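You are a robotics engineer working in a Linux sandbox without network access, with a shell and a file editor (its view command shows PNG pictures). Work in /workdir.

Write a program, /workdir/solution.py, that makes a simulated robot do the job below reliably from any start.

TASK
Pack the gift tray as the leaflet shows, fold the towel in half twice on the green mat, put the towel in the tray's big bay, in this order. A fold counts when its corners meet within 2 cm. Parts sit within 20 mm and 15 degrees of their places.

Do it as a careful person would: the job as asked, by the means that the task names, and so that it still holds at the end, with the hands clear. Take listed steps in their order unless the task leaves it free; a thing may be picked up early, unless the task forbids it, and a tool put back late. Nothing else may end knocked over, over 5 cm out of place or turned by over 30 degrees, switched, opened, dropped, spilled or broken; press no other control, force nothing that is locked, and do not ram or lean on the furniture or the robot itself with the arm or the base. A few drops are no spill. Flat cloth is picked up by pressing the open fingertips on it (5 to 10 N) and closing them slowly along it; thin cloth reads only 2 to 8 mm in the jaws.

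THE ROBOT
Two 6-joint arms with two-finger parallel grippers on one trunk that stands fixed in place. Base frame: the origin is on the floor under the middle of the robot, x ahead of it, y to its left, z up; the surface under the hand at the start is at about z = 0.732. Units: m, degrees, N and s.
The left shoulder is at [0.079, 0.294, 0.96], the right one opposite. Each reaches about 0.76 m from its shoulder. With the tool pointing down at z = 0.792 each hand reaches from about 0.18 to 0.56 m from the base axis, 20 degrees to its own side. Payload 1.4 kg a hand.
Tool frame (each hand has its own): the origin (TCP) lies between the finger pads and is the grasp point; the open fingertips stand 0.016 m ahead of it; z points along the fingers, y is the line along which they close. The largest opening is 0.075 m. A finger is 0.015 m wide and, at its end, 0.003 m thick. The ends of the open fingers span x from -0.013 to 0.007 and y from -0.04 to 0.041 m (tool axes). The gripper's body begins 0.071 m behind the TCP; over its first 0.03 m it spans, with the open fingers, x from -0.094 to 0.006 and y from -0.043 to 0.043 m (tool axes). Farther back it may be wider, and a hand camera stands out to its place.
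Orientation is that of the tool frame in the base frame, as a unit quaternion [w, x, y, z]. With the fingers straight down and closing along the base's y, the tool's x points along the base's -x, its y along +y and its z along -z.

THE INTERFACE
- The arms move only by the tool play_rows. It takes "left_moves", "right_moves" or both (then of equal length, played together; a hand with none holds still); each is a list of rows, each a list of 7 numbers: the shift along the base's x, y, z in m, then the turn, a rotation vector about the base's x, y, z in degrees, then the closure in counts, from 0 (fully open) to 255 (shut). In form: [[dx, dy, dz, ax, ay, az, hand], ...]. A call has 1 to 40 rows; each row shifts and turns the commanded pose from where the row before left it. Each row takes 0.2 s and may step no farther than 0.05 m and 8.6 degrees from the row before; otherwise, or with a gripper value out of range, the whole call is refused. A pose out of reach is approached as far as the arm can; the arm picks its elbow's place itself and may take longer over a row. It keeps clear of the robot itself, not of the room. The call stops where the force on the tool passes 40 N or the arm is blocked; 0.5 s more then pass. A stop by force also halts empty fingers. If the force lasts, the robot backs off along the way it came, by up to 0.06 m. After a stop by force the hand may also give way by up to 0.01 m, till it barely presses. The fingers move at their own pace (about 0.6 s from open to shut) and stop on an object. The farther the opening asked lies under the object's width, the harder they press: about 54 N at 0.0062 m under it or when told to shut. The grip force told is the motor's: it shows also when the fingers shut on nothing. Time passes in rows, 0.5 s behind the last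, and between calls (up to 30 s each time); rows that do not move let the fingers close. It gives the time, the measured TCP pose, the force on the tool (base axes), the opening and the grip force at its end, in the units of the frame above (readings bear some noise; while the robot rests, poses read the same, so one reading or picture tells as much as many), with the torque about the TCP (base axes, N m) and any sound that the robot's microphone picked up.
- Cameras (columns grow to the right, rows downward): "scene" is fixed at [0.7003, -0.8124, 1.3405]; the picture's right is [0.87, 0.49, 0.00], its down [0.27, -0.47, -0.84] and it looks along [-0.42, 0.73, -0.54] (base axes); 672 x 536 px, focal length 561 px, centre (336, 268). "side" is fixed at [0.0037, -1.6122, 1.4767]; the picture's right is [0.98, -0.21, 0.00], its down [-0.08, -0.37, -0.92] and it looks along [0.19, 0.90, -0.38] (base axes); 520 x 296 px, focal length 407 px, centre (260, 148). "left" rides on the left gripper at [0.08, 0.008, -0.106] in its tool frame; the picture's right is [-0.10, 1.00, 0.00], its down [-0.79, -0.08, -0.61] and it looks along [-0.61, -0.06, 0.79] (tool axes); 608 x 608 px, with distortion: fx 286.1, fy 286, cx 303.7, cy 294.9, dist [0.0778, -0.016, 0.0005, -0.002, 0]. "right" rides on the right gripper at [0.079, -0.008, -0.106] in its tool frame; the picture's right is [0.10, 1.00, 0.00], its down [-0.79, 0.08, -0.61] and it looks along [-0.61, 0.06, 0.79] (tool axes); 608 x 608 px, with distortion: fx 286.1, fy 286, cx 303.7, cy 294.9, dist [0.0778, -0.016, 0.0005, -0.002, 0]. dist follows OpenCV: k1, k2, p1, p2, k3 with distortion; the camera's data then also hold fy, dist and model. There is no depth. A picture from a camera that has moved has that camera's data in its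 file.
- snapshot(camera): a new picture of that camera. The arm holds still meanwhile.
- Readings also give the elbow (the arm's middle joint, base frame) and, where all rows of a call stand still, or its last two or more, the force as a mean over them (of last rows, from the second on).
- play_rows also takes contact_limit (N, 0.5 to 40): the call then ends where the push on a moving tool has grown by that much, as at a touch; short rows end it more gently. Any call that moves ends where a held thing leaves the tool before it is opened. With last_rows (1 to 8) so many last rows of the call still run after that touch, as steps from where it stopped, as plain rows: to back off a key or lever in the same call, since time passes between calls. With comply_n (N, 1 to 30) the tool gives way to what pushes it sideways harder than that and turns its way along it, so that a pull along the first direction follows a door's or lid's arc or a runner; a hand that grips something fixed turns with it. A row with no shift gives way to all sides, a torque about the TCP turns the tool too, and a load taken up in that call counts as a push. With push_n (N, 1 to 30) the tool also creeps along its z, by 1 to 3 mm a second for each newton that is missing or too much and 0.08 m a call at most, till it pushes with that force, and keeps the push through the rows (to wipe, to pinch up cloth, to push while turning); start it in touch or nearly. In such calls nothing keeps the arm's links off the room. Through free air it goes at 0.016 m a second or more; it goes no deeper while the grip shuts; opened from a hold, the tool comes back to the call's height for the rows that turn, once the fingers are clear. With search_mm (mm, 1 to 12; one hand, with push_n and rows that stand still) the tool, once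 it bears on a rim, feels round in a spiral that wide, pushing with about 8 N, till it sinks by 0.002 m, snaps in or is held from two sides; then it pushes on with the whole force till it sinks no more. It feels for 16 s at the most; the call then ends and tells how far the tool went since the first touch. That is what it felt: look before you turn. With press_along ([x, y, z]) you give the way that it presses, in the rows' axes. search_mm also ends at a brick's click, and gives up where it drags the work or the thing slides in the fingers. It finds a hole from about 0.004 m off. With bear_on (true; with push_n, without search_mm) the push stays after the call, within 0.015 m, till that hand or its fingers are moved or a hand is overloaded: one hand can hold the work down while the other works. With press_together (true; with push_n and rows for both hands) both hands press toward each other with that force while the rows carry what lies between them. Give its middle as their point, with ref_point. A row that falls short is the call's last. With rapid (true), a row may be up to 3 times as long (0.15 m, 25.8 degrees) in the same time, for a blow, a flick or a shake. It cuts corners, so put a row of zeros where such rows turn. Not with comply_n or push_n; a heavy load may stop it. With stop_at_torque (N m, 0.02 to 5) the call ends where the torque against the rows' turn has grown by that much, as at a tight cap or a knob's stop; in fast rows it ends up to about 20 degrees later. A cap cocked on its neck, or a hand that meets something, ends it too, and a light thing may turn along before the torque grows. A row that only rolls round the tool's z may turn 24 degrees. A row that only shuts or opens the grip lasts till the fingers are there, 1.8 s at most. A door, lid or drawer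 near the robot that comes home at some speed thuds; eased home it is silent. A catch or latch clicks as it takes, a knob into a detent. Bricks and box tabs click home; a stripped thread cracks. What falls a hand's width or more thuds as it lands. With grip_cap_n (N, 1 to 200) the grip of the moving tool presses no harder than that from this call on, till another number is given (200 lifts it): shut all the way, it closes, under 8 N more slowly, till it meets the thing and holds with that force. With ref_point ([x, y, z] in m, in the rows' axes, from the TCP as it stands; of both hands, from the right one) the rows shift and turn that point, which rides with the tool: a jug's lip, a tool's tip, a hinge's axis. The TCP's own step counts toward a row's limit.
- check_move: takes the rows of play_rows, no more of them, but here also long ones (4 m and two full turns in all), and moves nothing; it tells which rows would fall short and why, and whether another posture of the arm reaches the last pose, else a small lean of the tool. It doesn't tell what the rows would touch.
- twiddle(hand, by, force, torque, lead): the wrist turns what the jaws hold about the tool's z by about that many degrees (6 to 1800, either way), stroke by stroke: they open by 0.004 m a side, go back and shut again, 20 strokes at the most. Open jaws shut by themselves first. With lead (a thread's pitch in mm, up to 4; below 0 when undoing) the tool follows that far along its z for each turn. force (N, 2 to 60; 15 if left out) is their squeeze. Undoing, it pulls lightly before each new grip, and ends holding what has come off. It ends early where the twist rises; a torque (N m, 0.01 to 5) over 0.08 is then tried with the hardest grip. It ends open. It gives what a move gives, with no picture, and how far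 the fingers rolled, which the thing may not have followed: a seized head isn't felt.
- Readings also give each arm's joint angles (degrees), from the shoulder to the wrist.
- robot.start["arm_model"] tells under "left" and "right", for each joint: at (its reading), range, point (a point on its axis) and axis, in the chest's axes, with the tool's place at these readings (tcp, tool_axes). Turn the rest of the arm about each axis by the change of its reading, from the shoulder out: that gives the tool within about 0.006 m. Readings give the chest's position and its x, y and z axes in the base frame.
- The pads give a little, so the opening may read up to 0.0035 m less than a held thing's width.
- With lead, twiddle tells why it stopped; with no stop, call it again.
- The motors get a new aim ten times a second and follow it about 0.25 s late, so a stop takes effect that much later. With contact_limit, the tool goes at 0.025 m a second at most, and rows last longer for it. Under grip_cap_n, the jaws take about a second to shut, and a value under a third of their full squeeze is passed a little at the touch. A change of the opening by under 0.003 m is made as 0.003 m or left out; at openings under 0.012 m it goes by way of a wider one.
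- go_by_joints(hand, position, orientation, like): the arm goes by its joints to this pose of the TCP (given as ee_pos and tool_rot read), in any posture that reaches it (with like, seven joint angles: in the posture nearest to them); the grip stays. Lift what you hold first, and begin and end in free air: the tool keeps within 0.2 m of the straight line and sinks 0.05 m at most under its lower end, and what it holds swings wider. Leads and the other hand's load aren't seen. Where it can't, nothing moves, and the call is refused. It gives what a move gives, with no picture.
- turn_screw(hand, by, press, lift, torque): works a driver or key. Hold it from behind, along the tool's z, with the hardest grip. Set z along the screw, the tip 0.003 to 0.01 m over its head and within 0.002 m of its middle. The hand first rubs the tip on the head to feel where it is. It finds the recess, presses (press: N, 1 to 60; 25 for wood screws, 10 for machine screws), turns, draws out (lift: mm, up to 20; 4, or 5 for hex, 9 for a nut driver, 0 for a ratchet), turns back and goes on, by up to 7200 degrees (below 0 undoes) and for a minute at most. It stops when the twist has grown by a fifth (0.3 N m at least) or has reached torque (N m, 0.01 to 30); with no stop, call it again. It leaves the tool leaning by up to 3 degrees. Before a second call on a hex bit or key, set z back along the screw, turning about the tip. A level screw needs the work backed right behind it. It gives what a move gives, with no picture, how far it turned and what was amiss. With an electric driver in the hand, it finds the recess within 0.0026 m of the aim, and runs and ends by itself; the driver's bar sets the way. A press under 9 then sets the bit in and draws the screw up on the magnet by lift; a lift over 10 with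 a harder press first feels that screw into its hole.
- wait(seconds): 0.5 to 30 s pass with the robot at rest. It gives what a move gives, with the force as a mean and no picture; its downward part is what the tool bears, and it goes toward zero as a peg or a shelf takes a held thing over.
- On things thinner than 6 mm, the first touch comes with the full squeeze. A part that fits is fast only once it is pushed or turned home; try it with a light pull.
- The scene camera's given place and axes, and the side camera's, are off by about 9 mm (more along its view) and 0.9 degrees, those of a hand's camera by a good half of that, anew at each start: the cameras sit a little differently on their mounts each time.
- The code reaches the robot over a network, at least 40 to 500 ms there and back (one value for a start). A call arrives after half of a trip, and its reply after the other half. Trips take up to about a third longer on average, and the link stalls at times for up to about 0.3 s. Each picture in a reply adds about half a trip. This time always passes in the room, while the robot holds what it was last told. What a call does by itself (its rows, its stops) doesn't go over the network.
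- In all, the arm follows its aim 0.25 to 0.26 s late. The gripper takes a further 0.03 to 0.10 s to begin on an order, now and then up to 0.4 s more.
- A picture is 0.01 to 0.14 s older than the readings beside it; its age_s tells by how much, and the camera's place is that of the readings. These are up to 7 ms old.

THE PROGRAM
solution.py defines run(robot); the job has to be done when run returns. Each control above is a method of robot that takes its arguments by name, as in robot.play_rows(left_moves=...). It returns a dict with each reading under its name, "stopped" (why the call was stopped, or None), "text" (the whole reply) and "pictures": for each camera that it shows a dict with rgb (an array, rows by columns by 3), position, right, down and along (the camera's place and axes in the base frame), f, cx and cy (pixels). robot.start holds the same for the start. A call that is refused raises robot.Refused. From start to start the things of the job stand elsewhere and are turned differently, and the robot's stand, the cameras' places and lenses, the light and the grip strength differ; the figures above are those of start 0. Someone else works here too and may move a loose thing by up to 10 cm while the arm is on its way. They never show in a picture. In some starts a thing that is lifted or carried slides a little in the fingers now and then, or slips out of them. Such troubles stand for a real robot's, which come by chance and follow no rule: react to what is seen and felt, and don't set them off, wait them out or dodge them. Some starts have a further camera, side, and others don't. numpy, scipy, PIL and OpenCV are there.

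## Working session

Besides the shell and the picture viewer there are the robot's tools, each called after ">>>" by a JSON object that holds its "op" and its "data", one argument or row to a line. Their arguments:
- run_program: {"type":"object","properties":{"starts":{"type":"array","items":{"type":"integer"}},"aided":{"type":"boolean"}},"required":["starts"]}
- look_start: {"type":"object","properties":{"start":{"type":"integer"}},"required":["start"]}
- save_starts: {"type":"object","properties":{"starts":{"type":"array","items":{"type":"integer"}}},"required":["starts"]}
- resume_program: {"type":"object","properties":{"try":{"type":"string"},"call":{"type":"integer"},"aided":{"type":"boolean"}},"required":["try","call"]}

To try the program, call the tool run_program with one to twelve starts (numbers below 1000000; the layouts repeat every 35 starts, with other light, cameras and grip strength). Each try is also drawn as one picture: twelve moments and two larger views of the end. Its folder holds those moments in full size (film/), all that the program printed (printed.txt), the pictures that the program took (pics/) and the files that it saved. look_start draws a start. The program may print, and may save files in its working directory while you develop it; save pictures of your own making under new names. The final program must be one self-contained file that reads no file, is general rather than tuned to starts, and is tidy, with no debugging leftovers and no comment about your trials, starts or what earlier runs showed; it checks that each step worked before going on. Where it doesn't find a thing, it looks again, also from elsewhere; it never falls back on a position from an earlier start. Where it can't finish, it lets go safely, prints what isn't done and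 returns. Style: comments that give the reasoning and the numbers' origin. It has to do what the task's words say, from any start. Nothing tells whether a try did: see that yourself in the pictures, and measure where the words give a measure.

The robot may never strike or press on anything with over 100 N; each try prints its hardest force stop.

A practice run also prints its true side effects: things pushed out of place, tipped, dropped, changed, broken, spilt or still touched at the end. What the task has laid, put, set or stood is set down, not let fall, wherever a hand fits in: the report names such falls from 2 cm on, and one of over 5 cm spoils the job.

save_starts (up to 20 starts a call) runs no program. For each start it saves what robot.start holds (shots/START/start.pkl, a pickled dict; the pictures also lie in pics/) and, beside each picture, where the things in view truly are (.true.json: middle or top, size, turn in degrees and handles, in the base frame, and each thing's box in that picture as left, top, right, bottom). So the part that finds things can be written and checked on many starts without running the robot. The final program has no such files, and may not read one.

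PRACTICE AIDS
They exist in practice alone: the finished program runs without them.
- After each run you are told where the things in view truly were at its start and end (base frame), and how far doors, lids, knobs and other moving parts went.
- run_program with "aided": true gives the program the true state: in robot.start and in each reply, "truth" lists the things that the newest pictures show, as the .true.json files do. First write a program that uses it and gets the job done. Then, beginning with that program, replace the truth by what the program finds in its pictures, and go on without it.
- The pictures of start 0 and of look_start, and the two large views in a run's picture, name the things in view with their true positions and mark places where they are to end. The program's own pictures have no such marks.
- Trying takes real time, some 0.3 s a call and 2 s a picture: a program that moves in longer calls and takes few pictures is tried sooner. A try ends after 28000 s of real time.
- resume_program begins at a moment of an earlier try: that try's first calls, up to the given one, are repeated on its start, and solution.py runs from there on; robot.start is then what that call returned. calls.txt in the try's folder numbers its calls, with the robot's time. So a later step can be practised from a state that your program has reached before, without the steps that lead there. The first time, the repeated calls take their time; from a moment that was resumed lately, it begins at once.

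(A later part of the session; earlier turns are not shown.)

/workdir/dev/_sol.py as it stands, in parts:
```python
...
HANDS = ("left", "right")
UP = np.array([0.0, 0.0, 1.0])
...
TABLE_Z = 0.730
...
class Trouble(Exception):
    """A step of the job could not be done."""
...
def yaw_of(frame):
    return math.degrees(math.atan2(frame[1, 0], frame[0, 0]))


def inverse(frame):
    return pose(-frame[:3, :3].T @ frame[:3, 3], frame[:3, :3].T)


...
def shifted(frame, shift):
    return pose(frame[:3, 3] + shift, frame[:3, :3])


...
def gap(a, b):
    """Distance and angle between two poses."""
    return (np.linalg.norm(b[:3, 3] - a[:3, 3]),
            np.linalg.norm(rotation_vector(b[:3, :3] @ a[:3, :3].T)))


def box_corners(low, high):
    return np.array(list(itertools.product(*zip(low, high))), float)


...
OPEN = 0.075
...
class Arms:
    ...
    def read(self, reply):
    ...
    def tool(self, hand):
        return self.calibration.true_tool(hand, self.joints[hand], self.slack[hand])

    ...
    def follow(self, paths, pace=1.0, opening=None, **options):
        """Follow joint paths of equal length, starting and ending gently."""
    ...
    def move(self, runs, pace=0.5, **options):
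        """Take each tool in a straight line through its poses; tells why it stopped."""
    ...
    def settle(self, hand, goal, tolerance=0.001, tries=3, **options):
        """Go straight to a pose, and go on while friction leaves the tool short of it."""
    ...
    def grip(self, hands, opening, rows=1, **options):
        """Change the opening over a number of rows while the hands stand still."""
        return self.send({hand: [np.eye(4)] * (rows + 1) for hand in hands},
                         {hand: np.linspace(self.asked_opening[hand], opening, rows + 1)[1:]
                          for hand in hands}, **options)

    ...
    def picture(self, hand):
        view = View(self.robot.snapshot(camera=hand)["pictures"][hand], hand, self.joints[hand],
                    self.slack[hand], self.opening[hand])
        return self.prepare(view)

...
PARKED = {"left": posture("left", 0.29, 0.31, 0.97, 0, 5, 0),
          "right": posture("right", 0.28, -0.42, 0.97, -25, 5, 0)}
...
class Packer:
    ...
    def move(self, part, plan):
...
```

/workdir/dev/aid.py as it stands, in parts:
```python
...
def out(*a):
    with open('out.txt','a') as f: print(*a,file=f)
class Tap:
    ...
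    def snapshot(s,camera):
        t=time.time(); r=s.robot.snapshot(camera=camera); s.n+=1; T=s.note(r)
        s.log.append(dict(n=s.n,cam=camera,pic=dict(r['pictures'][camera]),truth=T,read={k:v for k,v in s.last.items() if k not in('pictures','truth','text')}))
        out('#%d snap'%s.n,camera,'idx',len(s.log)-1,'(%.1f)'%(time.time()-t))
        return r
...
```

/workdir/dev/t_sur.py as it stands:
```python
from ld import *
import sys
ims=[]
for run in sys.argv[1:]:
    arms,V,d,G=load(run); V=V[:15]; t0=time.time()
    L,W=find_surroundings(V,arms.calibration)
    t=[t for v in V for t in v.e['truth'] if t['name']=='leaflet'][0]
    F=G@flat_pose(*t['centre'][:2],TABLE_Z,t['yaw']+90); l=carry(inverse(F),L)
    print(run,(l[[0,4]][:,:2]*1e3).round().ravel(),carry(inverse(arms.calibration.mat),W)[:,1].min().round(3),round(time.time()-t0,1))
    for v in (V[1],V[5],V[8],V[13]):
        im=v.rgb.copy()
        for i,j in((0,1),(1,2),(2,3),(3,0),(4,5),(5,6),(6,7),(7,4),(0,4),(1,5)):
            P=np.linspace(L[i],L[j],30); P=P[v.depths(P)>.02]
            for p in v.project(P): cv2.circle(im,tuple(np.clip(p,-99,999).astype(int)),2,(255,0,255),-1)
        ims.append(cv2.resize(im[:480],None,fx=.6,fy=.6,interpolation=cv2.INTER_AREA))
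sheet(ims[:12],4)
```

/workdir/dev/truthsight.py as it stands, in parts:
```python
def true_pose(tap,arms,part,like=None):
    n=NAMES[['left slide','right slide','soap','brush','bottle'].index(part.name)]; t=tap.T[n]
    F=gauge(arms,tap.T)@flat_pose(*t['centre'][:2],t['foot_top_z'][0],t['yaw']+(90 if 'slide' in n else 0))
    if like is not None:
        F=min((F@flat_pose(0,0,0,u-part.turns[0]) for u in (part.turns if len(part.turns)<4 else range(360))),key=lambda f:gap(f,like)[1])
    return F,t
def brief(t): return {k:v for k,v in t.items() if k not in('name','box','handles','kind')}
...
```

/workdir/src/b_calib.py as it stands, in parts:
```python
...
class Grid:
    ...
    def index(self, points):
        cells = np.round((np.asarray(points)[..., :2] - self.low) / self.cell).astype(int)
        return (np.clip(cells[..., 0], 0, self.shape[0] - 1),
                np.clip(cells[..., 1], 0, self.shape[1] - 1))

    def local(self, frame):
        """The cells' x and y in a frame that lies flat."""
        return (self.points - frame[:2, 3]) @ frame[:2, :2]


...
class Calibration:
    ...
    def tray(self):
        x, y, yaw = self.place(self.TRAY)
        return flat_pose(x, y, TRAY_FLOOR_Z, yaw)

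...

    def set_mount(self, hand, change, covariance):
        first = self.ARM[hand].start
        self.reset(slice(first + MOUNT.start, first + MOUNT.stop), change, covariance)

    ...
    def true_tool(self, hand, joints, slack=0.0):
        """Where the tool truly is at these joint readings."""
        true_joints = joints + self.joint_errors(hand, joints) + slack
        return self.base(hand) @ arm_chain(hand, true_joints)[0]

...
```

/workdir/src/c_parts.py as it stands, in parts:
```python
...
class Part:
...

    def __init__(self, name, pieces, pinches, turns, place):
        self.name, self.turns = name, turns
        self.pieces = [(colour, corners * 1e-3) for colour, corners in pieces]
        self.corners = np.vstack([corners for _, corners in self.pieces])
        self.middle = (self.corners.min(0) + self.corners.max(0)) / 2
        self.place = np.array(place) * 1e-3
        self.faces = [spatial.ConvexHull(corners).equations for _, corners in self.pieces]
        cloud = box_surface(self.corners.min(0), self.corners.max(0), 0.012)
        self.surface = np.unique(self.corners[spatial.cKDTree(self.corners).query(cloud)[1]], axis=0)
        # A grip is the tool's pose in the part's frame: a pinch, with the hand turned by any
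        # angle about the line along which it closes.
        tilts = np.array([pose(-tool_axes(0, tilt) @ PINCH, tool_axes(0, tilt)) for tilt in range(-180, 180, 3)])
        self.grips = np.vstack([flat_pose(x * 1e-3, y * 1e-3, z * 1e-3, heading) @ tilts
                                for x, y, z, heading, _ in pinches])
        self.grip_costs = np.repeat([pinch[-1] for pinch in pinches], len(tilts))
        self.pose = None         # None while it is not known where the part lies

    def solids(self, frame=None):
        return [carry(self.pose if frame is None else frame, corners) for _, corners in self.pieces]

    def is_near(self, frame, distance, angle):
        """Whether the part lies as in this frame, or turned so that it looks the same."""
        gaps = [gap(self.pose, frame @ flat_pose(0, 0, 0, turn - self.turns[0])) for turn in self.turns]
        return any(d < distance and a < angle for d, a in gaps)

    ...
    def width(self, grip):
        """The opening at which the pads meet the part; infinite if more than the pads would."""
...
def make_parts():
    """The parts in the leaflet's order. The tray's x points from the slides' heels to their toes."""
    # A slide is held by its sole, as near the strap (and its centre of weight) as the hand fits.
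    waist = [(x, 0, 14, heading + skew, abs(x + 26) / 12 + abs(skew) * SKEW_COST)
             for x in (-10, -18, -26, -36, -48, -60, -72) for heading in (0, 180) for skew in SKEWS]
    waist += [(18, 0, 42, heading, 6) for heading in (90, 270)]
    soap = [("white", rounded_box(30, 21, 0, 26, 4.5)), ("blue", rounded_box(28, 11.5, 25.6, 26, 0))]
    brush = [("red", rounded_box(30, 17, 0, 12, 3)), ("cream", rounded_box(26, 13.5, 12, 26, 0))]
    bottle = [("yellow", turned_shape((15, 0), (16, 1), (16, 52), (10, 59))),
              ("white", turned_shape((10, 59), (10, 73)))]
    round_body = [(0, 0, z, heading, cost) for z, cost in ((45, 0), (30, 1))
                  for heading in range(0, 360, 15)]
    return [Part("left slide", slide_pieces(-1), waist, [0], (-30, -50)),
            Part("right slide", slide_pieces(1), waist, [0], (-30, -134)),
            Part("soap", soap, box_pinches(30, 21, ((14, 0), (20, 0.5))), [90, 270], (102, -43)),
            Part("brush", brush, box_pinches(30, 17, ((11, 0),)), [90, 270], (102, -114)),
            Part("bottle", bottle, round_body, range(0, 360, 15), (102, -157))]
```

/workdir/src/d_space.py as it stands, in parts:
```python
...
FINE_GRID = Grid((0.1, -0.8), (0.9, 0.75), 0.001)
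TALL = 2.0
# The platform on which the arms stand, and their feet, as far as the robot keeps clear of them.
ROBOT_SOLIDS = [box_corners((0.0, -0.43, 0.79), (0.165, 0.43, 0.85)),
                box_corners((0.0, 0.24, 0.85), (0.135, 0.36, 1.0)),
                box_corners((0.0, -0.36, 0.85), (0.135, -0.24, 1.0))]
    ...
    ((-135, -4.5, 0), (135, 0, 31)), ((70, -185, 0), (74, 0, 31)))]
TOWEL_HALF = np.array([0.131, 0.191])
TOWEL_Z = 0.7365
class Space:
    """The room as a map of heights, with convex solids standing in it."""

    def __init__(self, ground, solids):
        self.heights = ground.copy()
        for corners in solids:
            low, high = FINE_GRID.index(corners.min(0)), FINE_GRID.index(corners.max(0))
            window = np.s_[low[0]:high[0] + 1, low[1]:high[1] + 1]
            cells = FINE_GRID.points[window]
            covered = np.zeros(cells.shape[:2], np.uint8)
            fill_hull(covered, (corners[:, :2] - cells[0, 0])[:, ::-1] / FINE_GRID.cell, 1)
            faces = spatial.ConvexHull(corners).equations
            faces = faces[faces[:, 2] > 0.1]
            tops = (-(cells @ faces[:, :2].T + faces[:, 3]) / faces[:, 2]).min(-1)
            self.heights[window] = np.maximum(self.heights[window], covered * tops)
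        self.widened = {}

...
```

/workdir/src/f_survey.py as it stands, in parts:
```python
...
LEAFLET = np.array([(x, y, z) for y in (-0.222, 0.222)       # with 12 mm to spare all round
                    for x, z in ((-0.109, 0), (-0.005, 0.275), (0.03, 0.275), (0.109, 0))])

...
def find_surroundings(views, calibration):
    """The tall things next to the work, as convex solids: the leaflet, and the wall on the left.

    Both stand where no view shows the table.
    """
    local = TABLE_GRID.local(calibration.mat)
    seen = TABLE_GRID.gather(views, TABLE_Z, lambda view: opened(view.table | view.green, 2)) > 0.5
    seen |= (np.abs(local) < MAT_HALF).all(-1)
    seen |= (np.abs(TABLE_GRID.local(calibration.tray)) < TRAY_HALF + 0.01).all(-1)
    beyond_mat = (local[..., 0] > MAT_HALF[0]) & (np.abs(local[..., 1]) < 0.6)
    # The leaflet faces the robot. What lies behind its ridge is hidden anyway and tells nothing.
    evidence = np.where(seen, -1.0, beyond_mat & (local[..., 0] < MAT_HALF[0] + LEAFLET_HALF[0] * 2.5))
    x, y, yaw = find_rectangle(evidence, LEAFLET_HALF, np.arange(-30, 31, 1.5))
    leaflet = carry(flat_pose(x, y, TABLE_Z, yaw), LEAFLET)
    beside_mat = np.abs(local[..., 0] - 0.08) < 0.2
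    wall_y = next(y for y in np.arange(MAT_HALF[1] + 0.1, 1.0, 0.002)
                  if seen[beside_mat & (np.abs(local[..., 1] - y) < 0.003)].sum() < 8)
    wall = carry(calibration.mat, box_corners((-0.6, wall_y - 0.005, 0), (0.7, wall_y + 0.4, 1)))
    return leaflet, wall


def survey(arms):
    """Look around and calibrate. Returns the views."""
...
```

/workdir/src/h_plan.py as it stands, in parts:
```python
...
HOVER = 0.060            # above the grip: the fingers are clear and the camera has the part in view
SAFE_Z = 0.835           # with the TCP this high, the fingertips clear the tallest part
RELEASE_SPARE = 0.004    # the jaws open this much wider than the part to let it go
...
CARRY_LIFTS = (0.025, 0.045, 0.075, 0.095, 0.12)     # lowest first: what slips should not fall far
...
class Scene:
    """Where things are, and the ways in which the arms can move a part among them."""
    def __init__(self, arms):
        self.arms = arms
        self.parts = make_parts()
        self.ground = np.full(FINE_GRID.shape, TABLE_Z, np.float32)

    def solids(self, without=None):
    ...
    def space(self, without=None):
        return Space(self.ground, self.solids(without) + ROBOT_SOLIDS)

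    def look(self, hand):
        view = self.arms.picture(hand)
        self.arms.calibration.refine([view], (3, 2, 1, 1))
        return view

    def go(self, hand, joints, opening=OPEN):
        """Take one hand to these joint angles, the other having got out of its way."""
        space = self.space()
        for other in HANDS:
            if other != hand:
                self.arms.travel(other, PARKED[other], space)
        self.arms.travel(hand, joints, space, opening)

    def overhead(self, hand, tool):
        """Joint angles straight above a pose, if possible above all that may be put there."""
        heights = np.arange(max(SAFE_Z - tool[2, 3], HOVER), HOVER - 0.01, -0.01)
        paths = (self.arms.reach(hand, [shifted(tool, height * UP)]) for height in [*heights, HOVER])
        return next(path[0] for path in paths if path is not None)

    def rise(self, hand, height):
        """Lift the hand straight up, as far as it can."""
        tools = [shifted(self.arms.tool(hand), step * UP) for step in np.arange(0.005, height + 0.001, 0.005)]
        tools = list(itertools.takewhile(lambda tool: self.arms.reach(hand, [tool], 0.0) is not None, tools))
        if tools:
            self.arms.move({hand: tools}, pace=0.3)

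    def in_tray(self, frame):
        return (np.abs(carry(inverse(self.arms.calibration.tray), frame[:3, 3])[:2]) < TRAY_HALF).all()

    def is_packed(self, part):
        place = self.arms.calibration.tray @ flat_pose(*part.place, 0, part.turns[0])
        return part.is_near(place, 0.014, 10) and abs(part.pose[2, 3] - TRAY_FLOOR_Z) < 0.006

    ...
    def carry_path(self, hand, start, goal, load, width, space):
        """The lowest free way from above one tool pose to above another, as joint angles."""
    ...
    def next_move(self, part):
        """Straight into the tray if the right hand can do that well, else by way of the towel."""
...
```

View /workdir/pics/m.png

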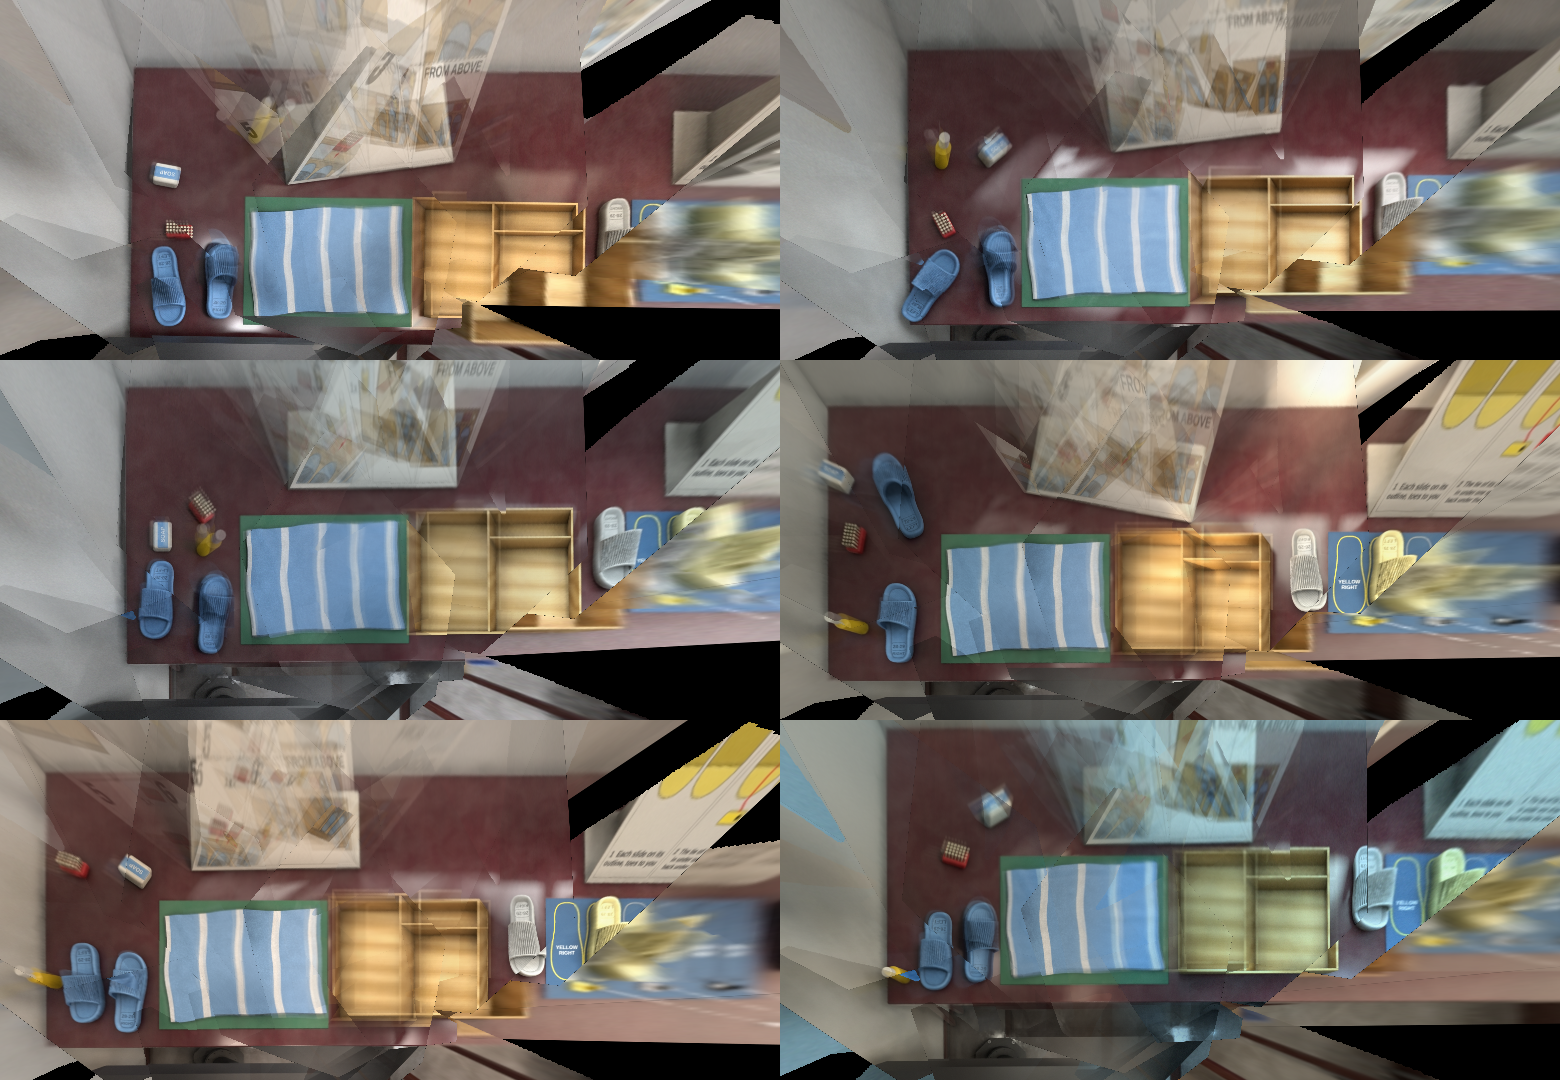

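```bash
cd /workdir; python3 - <<'E'
s=open('src/f_survey.py').read()
a=s.index('    beside_mat ='); b=s.index('    wall = carry')
s=s[:a]+'''    # The wall runs along the mat's short side, where the share of table seen drops off.
    ys = local[seen & (np.abs(local[..., 0] - 0.08) < 0.25), 1]
    wall_y = max(np.arange(MAT_HALF[1] + 0.1, 0.8, 0.002),
                 key=lambda y: np.sum(np.sign(y - ys) * np.maximum(1 - np.abs(y - ys) / 0.04, 0)))
'''+s[b:]
s=s.replace("(-0.109, 0), (-0.005, 0.275), (0.03, 0.275), (0.109, 0)","(-0.114, 0), (0.0, 0.275), (0.04, 0.275), (0.109, 0)")
open('src/f_survey.py','w').write(s)
E
cd dev; python3 t_sur.py 018_start0 018_start10 018_start24 018_start18 017_start12 017_start21
```

```text
018_start0 [-105. -225. -108.  219.] 0.489 0.2
018_start10 [-113. -225. -104.  219.] 0.487 0.2
018_start24 [-111. -224. -107.  220.] 0.487 0.2
018_start18 [-108. -222. -109.  222.] 0.491 0.2
017_start12 [-111. -224. -114.  220.] 0.487 0.2
017_start21 [-112. -225. -102.  219.] 0.489 0.2
```

View /workdir/pics/m.png

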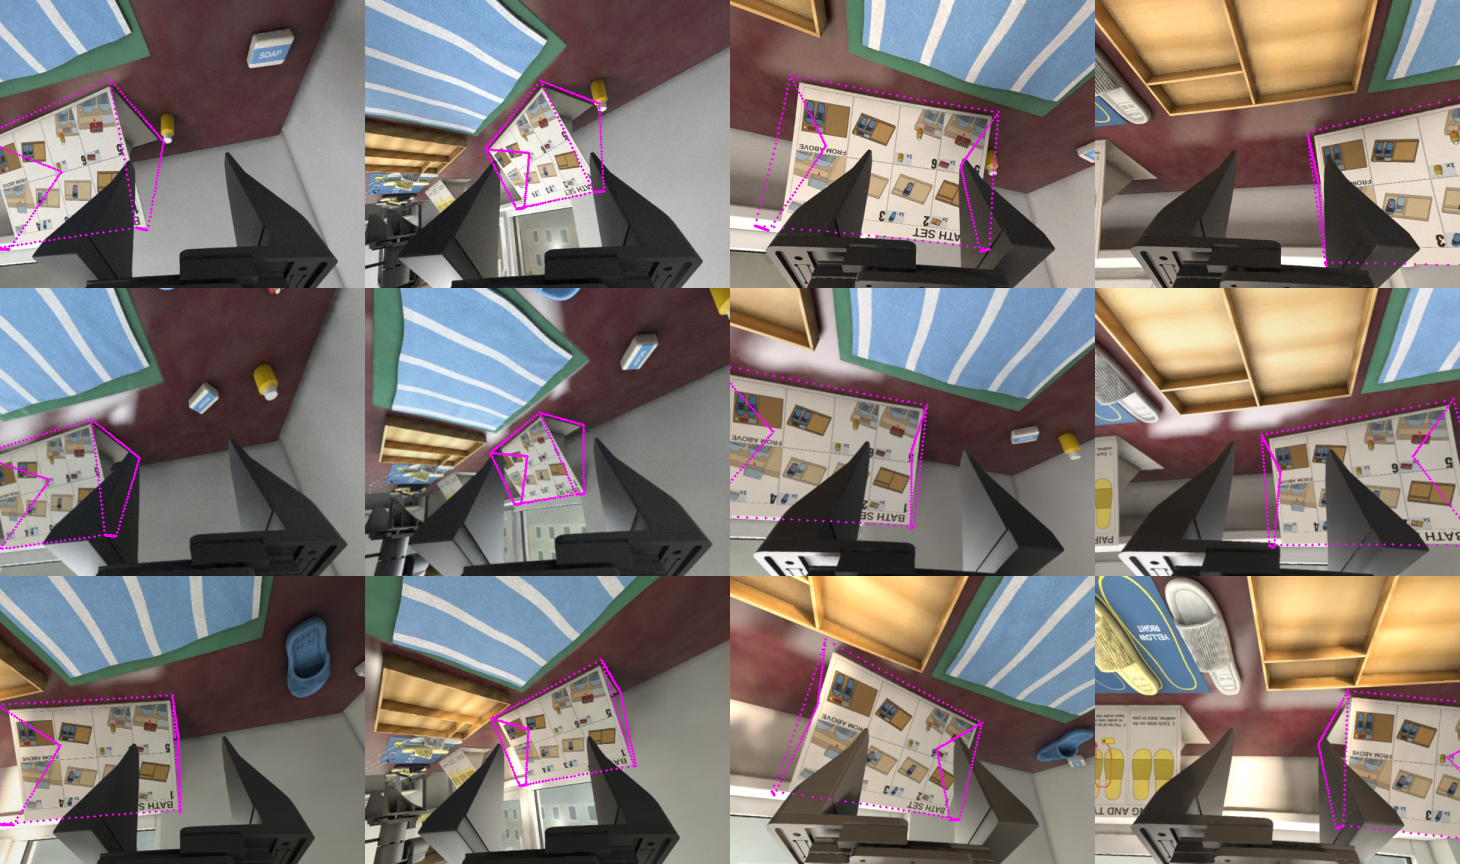

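```bash
cd /workdir; python3 - <<'E'
s=open('src/d_space.py').read()
s=s.replace('''    def __init__(self, ground, solids):
        self.heights = ground.copy()
''','''    def __init__(self, solids):
        self.heights = np.full(FINE_GRID.shape, TABLE_Z, np.float32)
''').replace("TALL = 2.0\n","")
s=s.replace('''TOWEL_HALF =''','''# Another job's things, up to 62 mm high, lie from 5 cm to the right of the tray on.
NEIGHBOURS = box_corners((-0.2, -0.6, 0), (0.2, -0.235, 0.065))
TOWEL_HALF =''')
open('src/d_space.py','w').write(s)
s=open('src/f_survey.py').read()
s=s.replace("wall_y - 0.005, 0)","wall_y, 0)").replace("    return leaflet, wall\n","    return [leaflet, wall, carry(calibration.tray, NEIGHBOURS)]\n")
open('src/f_survey.py','w').write(s)
s=open('src/h_plan.py').read()
s=s.replace("        self.ground = np.full(FINE_GRID.shape, TABLE_Z, np.float32)\n","        self.surroundings = []\n")
s=s.replace("Space(self.ground, self.solids(without) + ROBOT_SOLIDS)","Space(self.solids(without) + self.surroundings + ROBOT_SOLIDS)")
s=s.replace('''        view = self.arms.picture(hand)
''','''        view = self.arms.picture(hand)
        self.arms.calibration.loosen_tray(1.0, 0.2)     # it slides easily when a part touches it
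''')
open('src/h_plan.py','w').write(s)
s=open('src/b_calib.py').read()
s=s.replace('''    def set_mount(''','''    def loosen_tray(self, shift, turn):
        self.covariance[self.TRAY, self.TRAY] += np.diag([shift, shift, turn]) ** 2

    def set_mount(''')
open('src/b_calib.py','w').write(s)
s=open('src/c_parts.py').read()
s=s.replace('''    def __init__(self, name, pieces, pinches, turns, place):
        self.name, self.turns = name, turns
''','''    def __init__(self, name, pieces, pinches, turns, place, soft=False):
        self.name, self.turns, self.soft = name, turns, soft
''').replace("(-30, -50))","(-30, -50), soft=True)").replace("(-30, -134))","(-30, -134), soft=True)")
s=s.replace('''        self.pose = None ''','''        self.hint = None         # about where it was last
        self.pose = None ''')
open('src/c_parts.py','w').write(s)
E
cat > src/i_pack.py <<'E'


# ---------------------------------------------------------------------------------------------
# Packing the parts
# ---------------------------------------------------------------------------------------------

FOAM_SQUEEZED = 0.54      # the full grip squeezes a foam slide to this share of its width


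class Slip(Exception):
    """The part has left the jaws."""


class Move:
    """One part taken up and set down by one hand, with a look before every step."""

    def __init__(self, scene, part, plan):
        self.scene, self.arms, self.part, self.plan, self.hand = scene, scene.arms, part, plan, plan.hand
        self.grip, self.width = part.grips[plan.grip], part.width(plan.grip)
        self.held = inverse(self.grip)          # the part's pose in the tool frame
        self.squeezed = self.width * (FOAM_SQUEEZED if part.soft else 1.0)
        self.into_tray = scene.in_tray(plan.goal)
        self.planned_tray = self.arms.calibration.tray

    def goal(self):
        """The tool's pose for setting the part down; a place in the tray moves with the tray."""
        goal = self.plan.goal
        if self.into_tray:
            goal = self.arms.calibration.tray @ inverse(self.planned_tray) @ goal
        return goal @ inverse(self.held)

    def grasp(self):
        """Take the part, if it still lies as planned; tells whether the jaws hold it."""
        arms, scene, hand, part = self.arms, self.scene, self.hand, self.part
        planned = part.pose
        scene.go(hand, scene.overhead(hand, planned @ self.grip), self.plan.opening)
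        for height in (HOVER / 2, 0.0):
            if not scene.recheck(part, [scene.look(hand)]) or not part.is_near(planned, 0.008, 6):
                return False
            goal = shifted(part.pose @ self.grip, height * UP)
            # The first stroke must get near; else the fingers have landed on something.
            if arms.move({hand: [goal]}, pace=0.25) or gap(arms.tool(hand), goal)[0] > 0.012:
                return False
            arms.settle(hand, goal, pace=0.2, tries=2)
        if gap(arms.tool(hand), goal)[0] > 0.005:
            return False
        if not part.soft:
            arms.grip([hand], self.width - 0.002, rows=3)      # slowly, so as not to knock it
        for _ in range(3):
            if not arms.grip([hand], 0.0, rows=2):
                break
        return -0.008 < arms.opening[hand] - self.squeezed < 0.015

    def check(self, stopped=None):
        if self.arms.opening[self.hand] < self.squeezed / 2:
            raise Slip()
        return stopped

    def look(self):
        """See how the part sits in the jaws."""
        self.check()
        self.held = self.scene.in_hand(self.part, self.held, self.scene.look(self.hand))

    def carry(self):
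        arms, hand = self.arms, self.hand
        start = arms.tool(hand)
        self.check(arms.move({hand: [shifted(start, CARRY_LIFTS[0] * UP)]}, pace=0.25))
        self.look()
        path = self.scene.carry_path(hand, start, self.goal(), carry(self.held, self.part.surface),
                                     arms.opening[hand], self.scene.space(without=self.part))
        self.check(arms.move({hand: [arms.calibration.true_tool(hand, path[0])]}, pace=0.3))
        self.check(arms.follow({hand: path}, pace=0.5))

    def set_down(self):
        arms, hand = self.arms, self.hand
        self.look()
        goal = self.goal()
        above = shifted(goal, (arms.tool(hand)[2, 3] - goal[2, 3]) * UP)
        self.check(arms.settle(hand, above, pace=0.3))
        self.check(arms.move({hand: [shifted(goal, 0.008 * UP)]}, pace=0.2))
        self.check(arms.settle(hand, shifted(goal, -0.001 * UP), pace=0.15, tries=2))
        self.look()
        if self.part.name == "brush" and self.into_tray:
            arms.settle(hand, shifted(goal, 0.007 * arms.calibration.tray[:3, 1]), pace=0.1)

    def withdraw(self, opening):
        self.arms.grip([self.hand], min(opening, OPEN), rows=2)
        self.scene.rise(self.hand, HOVER)

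    def run(self):
        arms, hand, part = self.arms, self.hand, self.part
        if not self.grasp():
            if arms.tool(hand)[2, 3] < SAFE_Z - 0.01:
                self.withdraw(self.plan.opening)
            return
        try:
            self.carry()
            self.set_down()
        except Slip:
            part.pose, part.hint = None, arms.tool(hand)[:3, 3]
            self.scene.rise(hand, HOVER)
            return
        part.pose = arms.tool(hand) @ self.held
        self.withdraw(self.width + RELEASE_SPARE + 0.002)
        self.scene.recheck(part, [self.scene.look(hand)])


def pack(scene, part):
    for _ in range(8):
        if part.pose is None:
            scene.search(part)
        if scene.is_packed(part):
            return
        plan = scene.next_move(part)
        if plan is None:
            raise Trouble(f"no hand can take the {part.name}")
        Move(scene, part, plan).run()
    raise Trouble(f"the {part.name} did not get to its place")
E
cat >> dev/truthsight.py <<'E'
def _search(self,part):
    tap=self.arms.robot; hand=min(HANDS,key=lambda h:np.linalg.norm(self.arms.tool(h)[:3,3]-part.hint)); self.arms.grip([hand],OPEN,rows=2)
    self.look(hand); tap.snapshot('scene'); F,t=true_pose(tap,self.arms,part); out('SEARCH',part.name,part.hint,brief(t)); tap.log[-2].update(part=part.name,kind='lost'); part.pose=F
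    if t['tilt']>20: raise Trouble('toppled '+part.name)
Scene.search=_search
E
cat > dev/e8.py <<'E'
def experiment(tap,arms):
    views=survey(arms); sc=Scene(arms)
    for p in sc.parts: p.pose=true_pose(tap,arms,p)[0]
    sc.surroundings=find_surroundings(views,arms.calibration)
    for p in sc.parts:
        try: pack(sc,p)
        except Trouble as e: out('TROUBLE',e); print(e)
        except Exception: out(traceback.format_exc()); print(traceback.format_exc()[-500:]); break
    for h in HANDS: sc.go(h,PARKED[h])
    tap.snapshot('scene')
    for p in sc.parts:
        F=inverse(arms.calibration.tray)@true_pose(tap,arms,p)[0]; print(p.name,((F[:2,3]-p.place)*1e3).round(),round(yaw_of(F)),end='; ')
E
python3 dev/build.py aid.py truthsight.py e8.py; cat dev/t_plan.py; cat dev/allplan.sh
```

```text
from ld import *
import json,glob,sys
def truth(s):
    T={}
    for k in (s,s+35):
        for f in glob.glob(f'../shots/{k}/pics/*.true.json'):
            for t in json.load(open(f))['things']: T[t['name']]=t
    return T
def setup(s):
    T=truth(s); arms=Arms(FakeRobot(pickle.load(open(f'../shots/{s}/start.pkl','rb')))); m=T['green mat']['top']
    arms.calibration.state[48:]=[m[0]*1e3,m[1]*1e3,0,m[0]*1e3,m[1]*1e3-425,0]; sc=Scene(arms)
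    X,Y=np.moveaxis(FINE_GRID.points,2,0); g=sc.ground; g[Y>m[1]+.497]=TALL
    L=T.get('leaflet',dict(centre=[m[0]+.30,m[1]-.2],yaw=-90)); loc=FINE_GRID.local(flat_pose(*L['centre'][:2],0,L['yaw']+90))
    k=(abs(loc[...,1])<.215)&(loc[...,0]>-.1); g[k]=TABLE_Z+2.5*(loc[...,0][k]+.1)
    for p,n in zip(sc.parts,NAMES): t=T[n]; p.pose=flat_pose(*t['centre'][:2],t['foot_top_z'][0],t['yaw']+(90 if 'slide' in n else 0))
    return sc
def desc(p,pl):
    g=p.grips[pl.grip]; tilt=np.degrees(np.arcsin(-g[2,0])); pin=(g[:3,3]+g[:3,:3]@PINCH)*1e3
    return '%s c%.1f t%d h%d pin(%d,%d,%d) w%d o%d'%(pl.hand[0],pl.cost,tilt,round(np.degrees(np.arctan2(-g[0,1],g[1,1]))*-1*-1),*pin.round(),p.width(pl.grip)*1e3,pl.opening*1e3)
def why(sc,p):
    sp=sc.space(without=p); st=sc.strain('left',p.pose[None],p.grips)[0]; gs=np.flatnonzero(np.isfinite(st))
    ok=[g for g in gs if sc.approach('left',p,p.pose,g,sp)]
    bare=Space(sc.ground,ROBOT_SOLIDS); ok2=[g for g in gs if sc.approach('left',p,p.pose,g,bare)]
    bare=Space(np.full_like(sc.ground,TABLE_Z),[]); ok3=[g for g in gs if sc.approach('left',p,p.pose,g,bare)]
    pl=sc.places(p)[0][0]; e=sc.strain('right',pl[None],p.grips)[0]; fin=[g for g in np.flatnonzero(np.isfinite(e))]; rel=[g for g in fin if sc.releases('right',p,pl,g,sp)]
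    return f'({p.pose[0,3]:.2f},{p.pose[1,3]:.2f},{yaw_of(p.pose):.0f}) ik {len(gs)} table {len(ok3)} walls {len(ok2)} all {len(ok)} | end ik {len(fin)} rel {len(rel)}'
if __name__=='__main__':
  for s in map(int,sys.argv[1:]):
    sc=setup(s); t=time.time(); L=[]
    for p in sc.parts:
        txt=p.name[:7]+':'
        for k in range(3):
            pl=sc.next_move(p)
            if pl is None: txt+=' NONE!!! '+why(sc,p); break
            txt+=' '+desc(p,pl); p.pose=pl.goal
            if np.linalg.norm(pl.goal[:3,3]-sc.places(p)[0][0][:3,3])>.001 and pl.goal[1,3]<sc.arms.calibration.tray[1,3]: txt+=' LEEWAY'+str(((pl.goal[:3,3]-sc.places(p)[0][0][:3,3])*1e3).round())+str(round(yaw_of(pl.goal)))
            if np.linalg.norm(pl.goal[:3,3]-sc.places(p)[0][0][:3,3])<.012: break
            txt+=' ->(%.2f,%.2f,%d)'%(*pl.goal[:2,3],yaw_of(pl.goal))
        p.pose=sc.places(p)[0][0]; L.append(txt)
        if p.name=='brush': p.pose=shifted(p.pose,(0,.01,0))
    print(s,'%.0fs'%(time.time()-t),'\n   '.join(L),flush=True)
(python3 t_plan.py $(seq 0 17) > /tmp/a.txt &  python3 t_plan.py $(seq 18 34) > /tmp/b.txt; wait); cat /tmp/a.txt /tmp/b.txt | awk '/^[0-9]/{s=$1} /NONE|LEEWAY|h-*90 pin.18|c1[5-9]\.|c[2-9][0-9]\.|r c[6-9]/{print s, $0}'
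```

>>> {"op": "run_program", "data": {
  "starts": [1,2,4,5,7,8,9,11],
  "aided": true
}}

```text
start 1: the program ran to its end; ended at 562 s after 309 calls; force stops 0; side effects: none; picture: runs/020_start1/film.png
truly, at the start (base frame, m): blue left-foot slide middle [0.313, 0.315, 0.761], turned -104.0 degrees; blue right-foot slide middle [0.316, 0.193, 0.761], turned -96.0 degrees; soap bar middle [0.708, 0.071, 0.743], turned -62.0 degrees; nail brush middle [0.464, 0.221, 0.743], turned 149.0 degrees; bubble bath middle [0.557, 0.224, 0.766], turned -27.0 degrees; towel middle [0.395, -0.064, 0.735], its own corners [[0.27, -0.267, 0.735], [0.532, -0.251, 0.736], [0.514, 0.131, 0.735], [0.252, 0.115, 0.735]], 100% lying open; green mat top [0.395, -0.065, 0.732], turned -90.0 degrees; tray's big bay top [0.395, -0.4, 0.735], turned -90.0 degrees; gift tray middle [0.395, -0.49, 0.748], turned -90.0 degrees; leaflet middle [0.718, -0.291, 0.863], turned -101.0 degrees
truly, at the end (base frame, m): blue left-foot slide middle [0.368, -0.54, 0.766], turned -88.0 degrees; blue right-foot slide middle [0.369, -0.622, 0.766], turned -91.0 degrees; soap bar middle [0.501, -0.525, 0.748], turned -94.0 degrees; nail brush middle [0.495, -0.595, 0.748], turned 89.0 degrees; bubble bath middle [0.499, -0.647, 0.771], turned -136.0 degrees; towel middle [0.395, -0.064, 0.735], its own corners [[0.27, -0.267, 0.735], [0.532, -0.251, 0.736], [0.514, 0.131, 0.735], [0.252, 0.115, 0.735]], 100% lying open; green mat top [0.395, -0.065, 0.732], turned -90.0 degrees; tray's big bay top [0.395, -0.399, 0.735], turned -90.0 degrees; gift tray middle [0.395, -0.489, 0.748], turned -90.0 degrees
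left slide [ 3. -2.] 2; right slide [4. 0.] -1; soap [4. 5.] -94; brush [-2.  6.] 89; bottle [ 2. -3.] -136;

start 2: the program ran to its end; ended at 502 s after 297 calls; force stops 0; side effects: none; picture: runs/020_start2/film.png
truly, at the start (base frame, m): blue left-foot slide middle [0.411, 0.398, 0.761], turned -91.0 degrees; blue right-foot slide middle [0.313, 0.289, 0.761], turned 97.0 degrees; soap bar middle [0.608, 0.268, 0.743], turned -153.0 degrees; nail brush middle [0.447, 0.243, 0.743], turned -88.0 degrees; bubble bath middle [0.596, 0.179, 0.766], turned -93.0 degrees; towel middle [0.395, -0.014, 0.735], its own corners [[0.27, -0.217, 0.735], [0.532, -0.201, 0.736], [0.514, 0.181, 0.735], [0.252, 0.165, 0.735]], 100% lying open; green mat top [0.395, -0.015, 0.732], turned -90.0 degrees; tray's big bay top [0.395, -0.35, 0.735], turned -90.0 degrees
truly, at the end (base frame, m): blue left-foot slide middle [0.366, -0.483, 0.766], turned -89.0 degrees; blue right-foot slide middle [0.369, -0.571, 0.766], turned -91.0 degrees; soap bar middle [0.499, -0.481, 0.748], turned 90.0 degrees; nail brush middle [0.498, -0.543, 0.748], turned 90.0 degrees; bubble bath middle [0.496, -0.594, 0.771], turned 164.0 degrees; towel middle [0.395, -0.014, 0.735], its own corners [[0.27, -0.217, 0.735], [0.532, -0.201, 0.736], [0.514, 0.181, 0.735], [0.252, 0.165, 0.735]], 100% lying open; green mat top [0.395, -0.015, 0.732], turned -90.0 degrees; tray's big bay top [0.395, -0.348, 0.735], turned -90.0 degrees; gift tray middle [0.395, -0.438, 0.748], turned -90.0 degrees; small grey right-foot slide middle [0.455, -0.717, 0.761], turned 93.0 degrees; leaflet middle [0.675, -0.299, 0.863], turned -91.0 degrees
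left slide [2. 3.] 1; right slide [ 4. -1.] -1; soap [ 3. -2.] 90; brush [2. 7.] 90; bottle [-1. -1.] 164;

start 4: the program ran to its end; ended at 507 s after 304 calls; force stops 0; side effects: none; picture: runs/020_start4/film.png
truly, at the start (base frame, m): blue left-foot slide middle [0.392, 0.329, 0.761], turned 77.0 degrees; blue right-foot slide middle [0.318, 0.208, 0.761], turned -89.0 degrees; soap bar middle [0.667, 0.294, 0.743], turned -77.0 degrees; nail brush middle [0.513, 0.198, 0.743], turned 87.0 degrees; bubble bath middle [0.663, 0.132, 0.766], turned -45.0 degrees; towel middle [0.395, -0.064, 0.735], its own corners [[0.27, -0.267, 0.735], [0.532, -0.251, 0.736], [0.514, 0.131, 0.735], [0.252, 0.115, 0.735]], 100% lying open; green mat top [0.395, -0.065, 0.732], turned -90.0 degrees; tray's big bay top [0.395, -0.4, 0.735], turned -90.0 degrees; gift tray middle [0.395, -0.49, 0.748], turned -90.0 degrees
truly, at the end (base frame, m): blue left-foot slide middle [0.366, -0.539, 0.766], turned -89.0 degrees; blue right-foot slide middle [0.369, -0.622, 0.766], turned -90.0 degrees; soap bar middle [0.496, -0.531, 0.748], turned -90.0 degrees; nail brush middle [0.495, -0.594, 0.748], turned -90.0 degrees; bubble bath middle [0.496, -0.643, 0.771], turned -150.0 degrees; towel middle [0.395, -0.064, 0.735], its own corners [[0.27, -0.267, 0.735], [0.532, -0.251, 0.736], [0.514, 0.131, 0.735], [0.252, 0.115, 0.735]], 100% lying open; green mat top [0.395, -0.065, 0.732], turned -90.0 degrees; tray's big bay top [0.394, -0.398, 0.735], turned -90.0 degrees; gift tray middle [0.394, -0.488, 0.748], turned -90.0 degrees
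left slide [ 4. -2.] 1; right slide [ 6. -1.] 0; soap [ 2. -1.] -90; brush [1. 7.] -90; bottle [1. 1.] -150;

start 5: the program ran to its end; ended at 489 s after 303 calls; force stops 0; side effects: none; picture: runs/020_start5/film.png
truly, at the start (base frame, m): blue left-foot slide middle [0.434, 0.485, 0.761], turned 65.0 degrees; blue right-foot slide middle [0.355, 0.348, 0.761], turned -92.0 degrees; soap bar middle [0.64, 0.414, 0.743], turned 170.0 degrees; nail brush middle [0.671, 0.498, 0.743], turned 59.0 degrees; bubble bath middle [0.566, 0.337, 0.766], turned -60.0 degrees; towel middle [0.445, 0.086, 0.735], its own corners [[0.32, -0.117, 0.735], [0.582, -0.101, 0.736], [0.564, 0.281, 0.735], [0.302, 0.265, 0.735]], 100% lying open; green mat top [0.445, 0.085, 0.732], turned -90.0 degrees; tray's big bay top [0.445, -0.25, 0.735], turned -90.0 degrees; gift tray middle [0.445, -0.34, 0.748], turned -90.0 degrees
truly, at the end (base frame, m): blue left-foot slide middle [0.418, -0.39, 0.766], turned -88.0 degrees; blue right-foot slide middle [0.419, -0.473, 0.766], turned -91.0 degrees; soap bar middle [0.548, -0.382, 0.748], turned 90.0 degrees; nail brush middle [0.549, -0.446, 0.748], turned -90.0 degrees; bubble bath middle [0.547, -0.494, 0.771], turned -165.0 degrees; towel middle [0.445, 0.086, 0.735], its own corners [[0.32, -0.117, 0.735], [0.582, -0.101, 0.736], [0.564, 0.281, 0.735], [0.302, 0.265, 0.735]], 100% lying open; green mat top [0.445, 0.085, 0.732], turned -90.0 degrees; tray's big bay top [0.445, -0.249, 0.735], turned -90.0 degrees; gift tray middle [0.445, -0.339, 0.748], turned -90.0 degrees; small grey right-foot slide middle [0.505, -0.617, 0.761], turned 93.0 degrees; yellow tie head middle [0.389,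 -0.751, 0.737], turned -101.0 degrees
left slide [ 4. -4.] 2; right slide [ 4. -3.] -1; soap [ 2. -4.] 90; brush [3. 3.] -90; bottle [ 0. -2.] -165;

start 7: the program ran to its end; ended at 467 s after 310 calls; force stops 0; side effects: none; picture: runs/020_start7/film.png
truly, at the start (base frame, m): blue left-foot slide middle [0.39, 0.355, 0.761], turned 88.0 degrees; blue right-foot slide middle [0.369, 0.239, 0.761], turned -93.0 degrees; soap bar middle [0.673, 0.227, 0.743], turned 135.0 degrees; nail brush middle [0.395, 0.442, 0.743], turned 90.0 degrees; bubble bath middle [0.683, 0.145, 0.766], turned 74.0 degrees; towel middle [0.445, -0.014, 0.735], its own corners [[0.32, -0.217, 0.735], [0.582, -0.201, 0.736], [0.564, 0.181, 0.735], [0.302, 0.165, 0.735]], 100% lying open; green mat top [0.445, -0.015, 0.732], turned -90.0 degrees; tray's big bay top [0.445, -0.35, 0.735], turned -90.0 degrees
truly, at the end (base frame, m): blue left-foot slide middle [0.415, -0.487, 0.766], turned -89.0 degrees; blue right-foot slide middle [0.421, -0.57, 0.766], turned -90.0 degrees; soap bar middle [0.545, -0.48, 0.748], turned 90.0 degrees; nail brush middle [0.552, -0.546, 0.748], turned -90.0 degrees; bubble bath middle [0.549, -0.593, 0.771], turned -29.0 degrees; towel middle [0.445, -0.014, 0.735], its own corners [[0.32, -0.217, 0.735], [0.582, -0.201, 0.736], [0.564, 0.181, 0.735], [0.302, 0.165, 0.735]], 100% lying open; green mat top [0.445, -0.015, 0.732], turned -90.0 degrees; tray's big bay top [0.445, -0.348, 0.735], turned -90.0 degrees; gift tray middle [0.445, -0.438, 0.748], turned -90.0 degrees; small grey right-foot slide middle [0.505, -0.717, 0.761], turned 93.0 degrees
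left slide [-0. -1.] 0; right slide [ 5. -0.] -1; soap [-2. -3.] 89; brush [4. 2.] -91; bottle [ 1. -2.] -30;

start 8: the program ran to its end; ended at 413 s after 275 calls; force stops 0; side effects: none; picture: runs/020_start8/film.png
truly, at the start (base frame, m): blue left-foot slide middle [0.284, 0.321, 0.761], turned 87.0 degrees; blue right-foot slide middle [0.272, 0.201, 0.761], turned -81.0 degrees; soap bar middle [0.454, 0.225, 0.743], turned -102.0 degrees; nail brush middle [0.459, 0.33, 0.743], turned 126.0 degrees; bubble bath middle [0.559, 0.279, 0.766], turned -118.0 degrees; towel middle [0.345, -0.064, 0.735], its own corners [[0.22, -0.267, 0.735], [0.482, -0.251, 0.736], [0.464, 0.131, 0.735], [0.202, 0.115, 0.735]], 100% lying open; green mat top [0.345, -0.065, 0.732], turned -90.0 degrees; tray's big bay top [0.345, -0.4, 0.735], turned -90.0 degrees; leaflet middle [0.652, -0.179, 0.863], turned -94.0 degrees
truly, at the end (base frame, m): blue left-foot slide middle [0.316, -0.538, 0.766], turned -90.0 degrees; blue right-foot slide middle [0.318, -0.621, 0.766], turned -89.0 degrees; soap bar middle [0.449, -0.53, 0.748], turned 91.0 degrees; nail brush middle [0.447, -0.591, 0.748], turned -89.0 degrees; bubble bath middle [0.446, -0.643, 0.771], turned 90.0 degrees; towel middle [0.345, -0.064, 0.735], its own corners [[0.22, -0.267, 0.735], [0.482, -0.251, 0.736], [0.464, 0.131, 0.735], [0.202, 0.115, 0.735]], 100% lying open; green mat top [0.345, -0.065, 0.732], turned -90.0 degrees; tray's big bay top [0.344, -0.397, 0.735], turned -90.0 degrees; gift tray middle [0.345, -0.487, 0.748], turned -90.0 degrees; small grey right-foot slide middle [0.405, -0.767, 0.761], turned 93.0 degrees
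left slide [ 1. -3.] 0; right slide [ 2. -2.] 1; soap [ 2. -3.] 91; brush [-0.  7.] -89; bottle [-2. -2.] 90;

start 9: the program ran to its end; ended at 648 s after 376 calls; force stops 4, the hardest at 40 N; side effects: none; picture: runs/020_start9/film.png
truly, at the start (base frame, m): blue left-foot slide middle [0.371, 0.404, 0.761], turned -113.0 degrees; blue right-foot slide middle [0.363, 0.267, 0.761], turned -85.0 degrees; soap bar middle [0.67, 0.422, 0.743], turned 80.0 degrees; nail brush middle [0.64, 0.337, 0.743], turned 75.0 degrees; bubble bath middle [0.56, 0.221, 0.766], turned -112.0 degrees; towel middle [0.395, -0.014, 0.735], its own corners [[0.27, -0.217, 0.735], [0.532, -0.201, 0.736], [0.514, 0.181, 0.735], [0.252, 0.165, 0.735]], 100% lying open; green mat top [0.395, -0.015, 0.732], turned -90.0 degrees; tray's big bay top [0.395, -0.35, 0.735], turned -90.0 degrees
truly, at the end (base frame, m): blue left-foot slide middle [0.366, -0.491, 0.766], turned -89.0 degrees; blue right-foot slide middle [0.363, -0.571, 0.766], turned -90.0 degrees; soap bar middle [0.495, -0.481, 0.748], turned -90.0 degrees; nail brush middle [0.493, -0.544, 0.748], turned -90.0 degrees; bubble bath middle [0.496, -0.595, 0.771], turned 135.0 degrees; towel middle [0.395, -0.014, 0.735], its own corners [[0.27, -0.217, 0.735], [0.532, -0.201, 0.736], [0.514, 0.181, 0.735], [0.252, 0.165, 0.735]], 100% lying open; green mat top [0.395, -0.015, 0.732], turned -90.0 degrees; tray's big bay top [0.394, -0.349, 0.735], turned -90.0 degrees; gift tray middle [0.394, -0.439, 0.748], turned -90.0 degrees; small grey right-foot slide middle [0.455, -0.717, 0.761], turned 93.0 degrees
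the soap did not get to its place
left slide [ 4. -4.] 1; right slide [1. 0.] 0; soap [ 1. -1.] -90; brush [-1.  7.] -90; bottle [ 2. -1.] 135;

start 11: the program ran to its end; ended at 567 s after 285 calls; force stops 0; side effects: none; picture: runs/020_start11/film.png
truly, at the start (base frame, m): blue left-foot slide middle [0.257, 0.421, 0.761], turned 81.0 degrees; blue right-foot slide middle [0.264, 0.292, 0.761], turned -89.0 degrees; soap bar middle [0.614, 0.186, 0.743], turned -132.0 degrees; nail brush middle [0.473, 0.488, 0.743], turned 85.0 degrees; bubble bath middle [0.472, 0.283, 0.766], turned 113.0 degrees; towel middle [0.345, 0.036, 0.735], its own corners [[0.22, -0.167, 0.735], [0.482, -0.151, 0.736], [0.464, 0.231, 0.735], [0.202, 0.215, 0.735]], 100% lying open; green mat top [0.345, 0.035, 0.732], turned -90.0 degrees; tray's big bay top [0.345, -0.3, 0.735], turned -90.0 degrees; leaflet middle [0.634, -0.143, 0.863], turned -97.0 degrees; gift tray middle [0.345, -0.39, 0.748], turned -90.0 degrees
truly, at the end (base frame, m): blue left-foot slide middle [0.317, -0.438, 0.766], turned -89.0 degrees; blue right-foot slide middle [0.315, -0.522, 0.766], turned -89.0 degrees; soap bar middle [0.447, -0.427, 0.748], turned 90.0 degrees; nail brush middle [0.445, -0.487, 0.748], turned -90.0 degrees; bubble bath middle [0.446, -0.543, 0.771], turned 1.0 degrees; towel middle [0.345, 0.036, 0.735], its own corners [[0.22, -0.167, 0.735], [0.482, -0.151, 0.736], [0.464, 0.231, 0.735], [0.202, 0.215, 0.735]], 100% lying open; green mat top [0.345, 0.035, 0.732], turned -90.0 degrees; tray's big bay top [0.344, -0.298, 0.735], turned -90.0 degrees; gift tray middle [0.344, -0.388, 0.748], turned -90.0 degrees; small grey right-foot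 slide middle [0.405, -0.667, 0.761], turned 93.0 degrees
left slide [ 3. -2.] 1; right slide [ 1. -2.] 1; soap [1. 1.] 90; brush [-1. 12.] -90; bottle [-0. -1.] 1;
```

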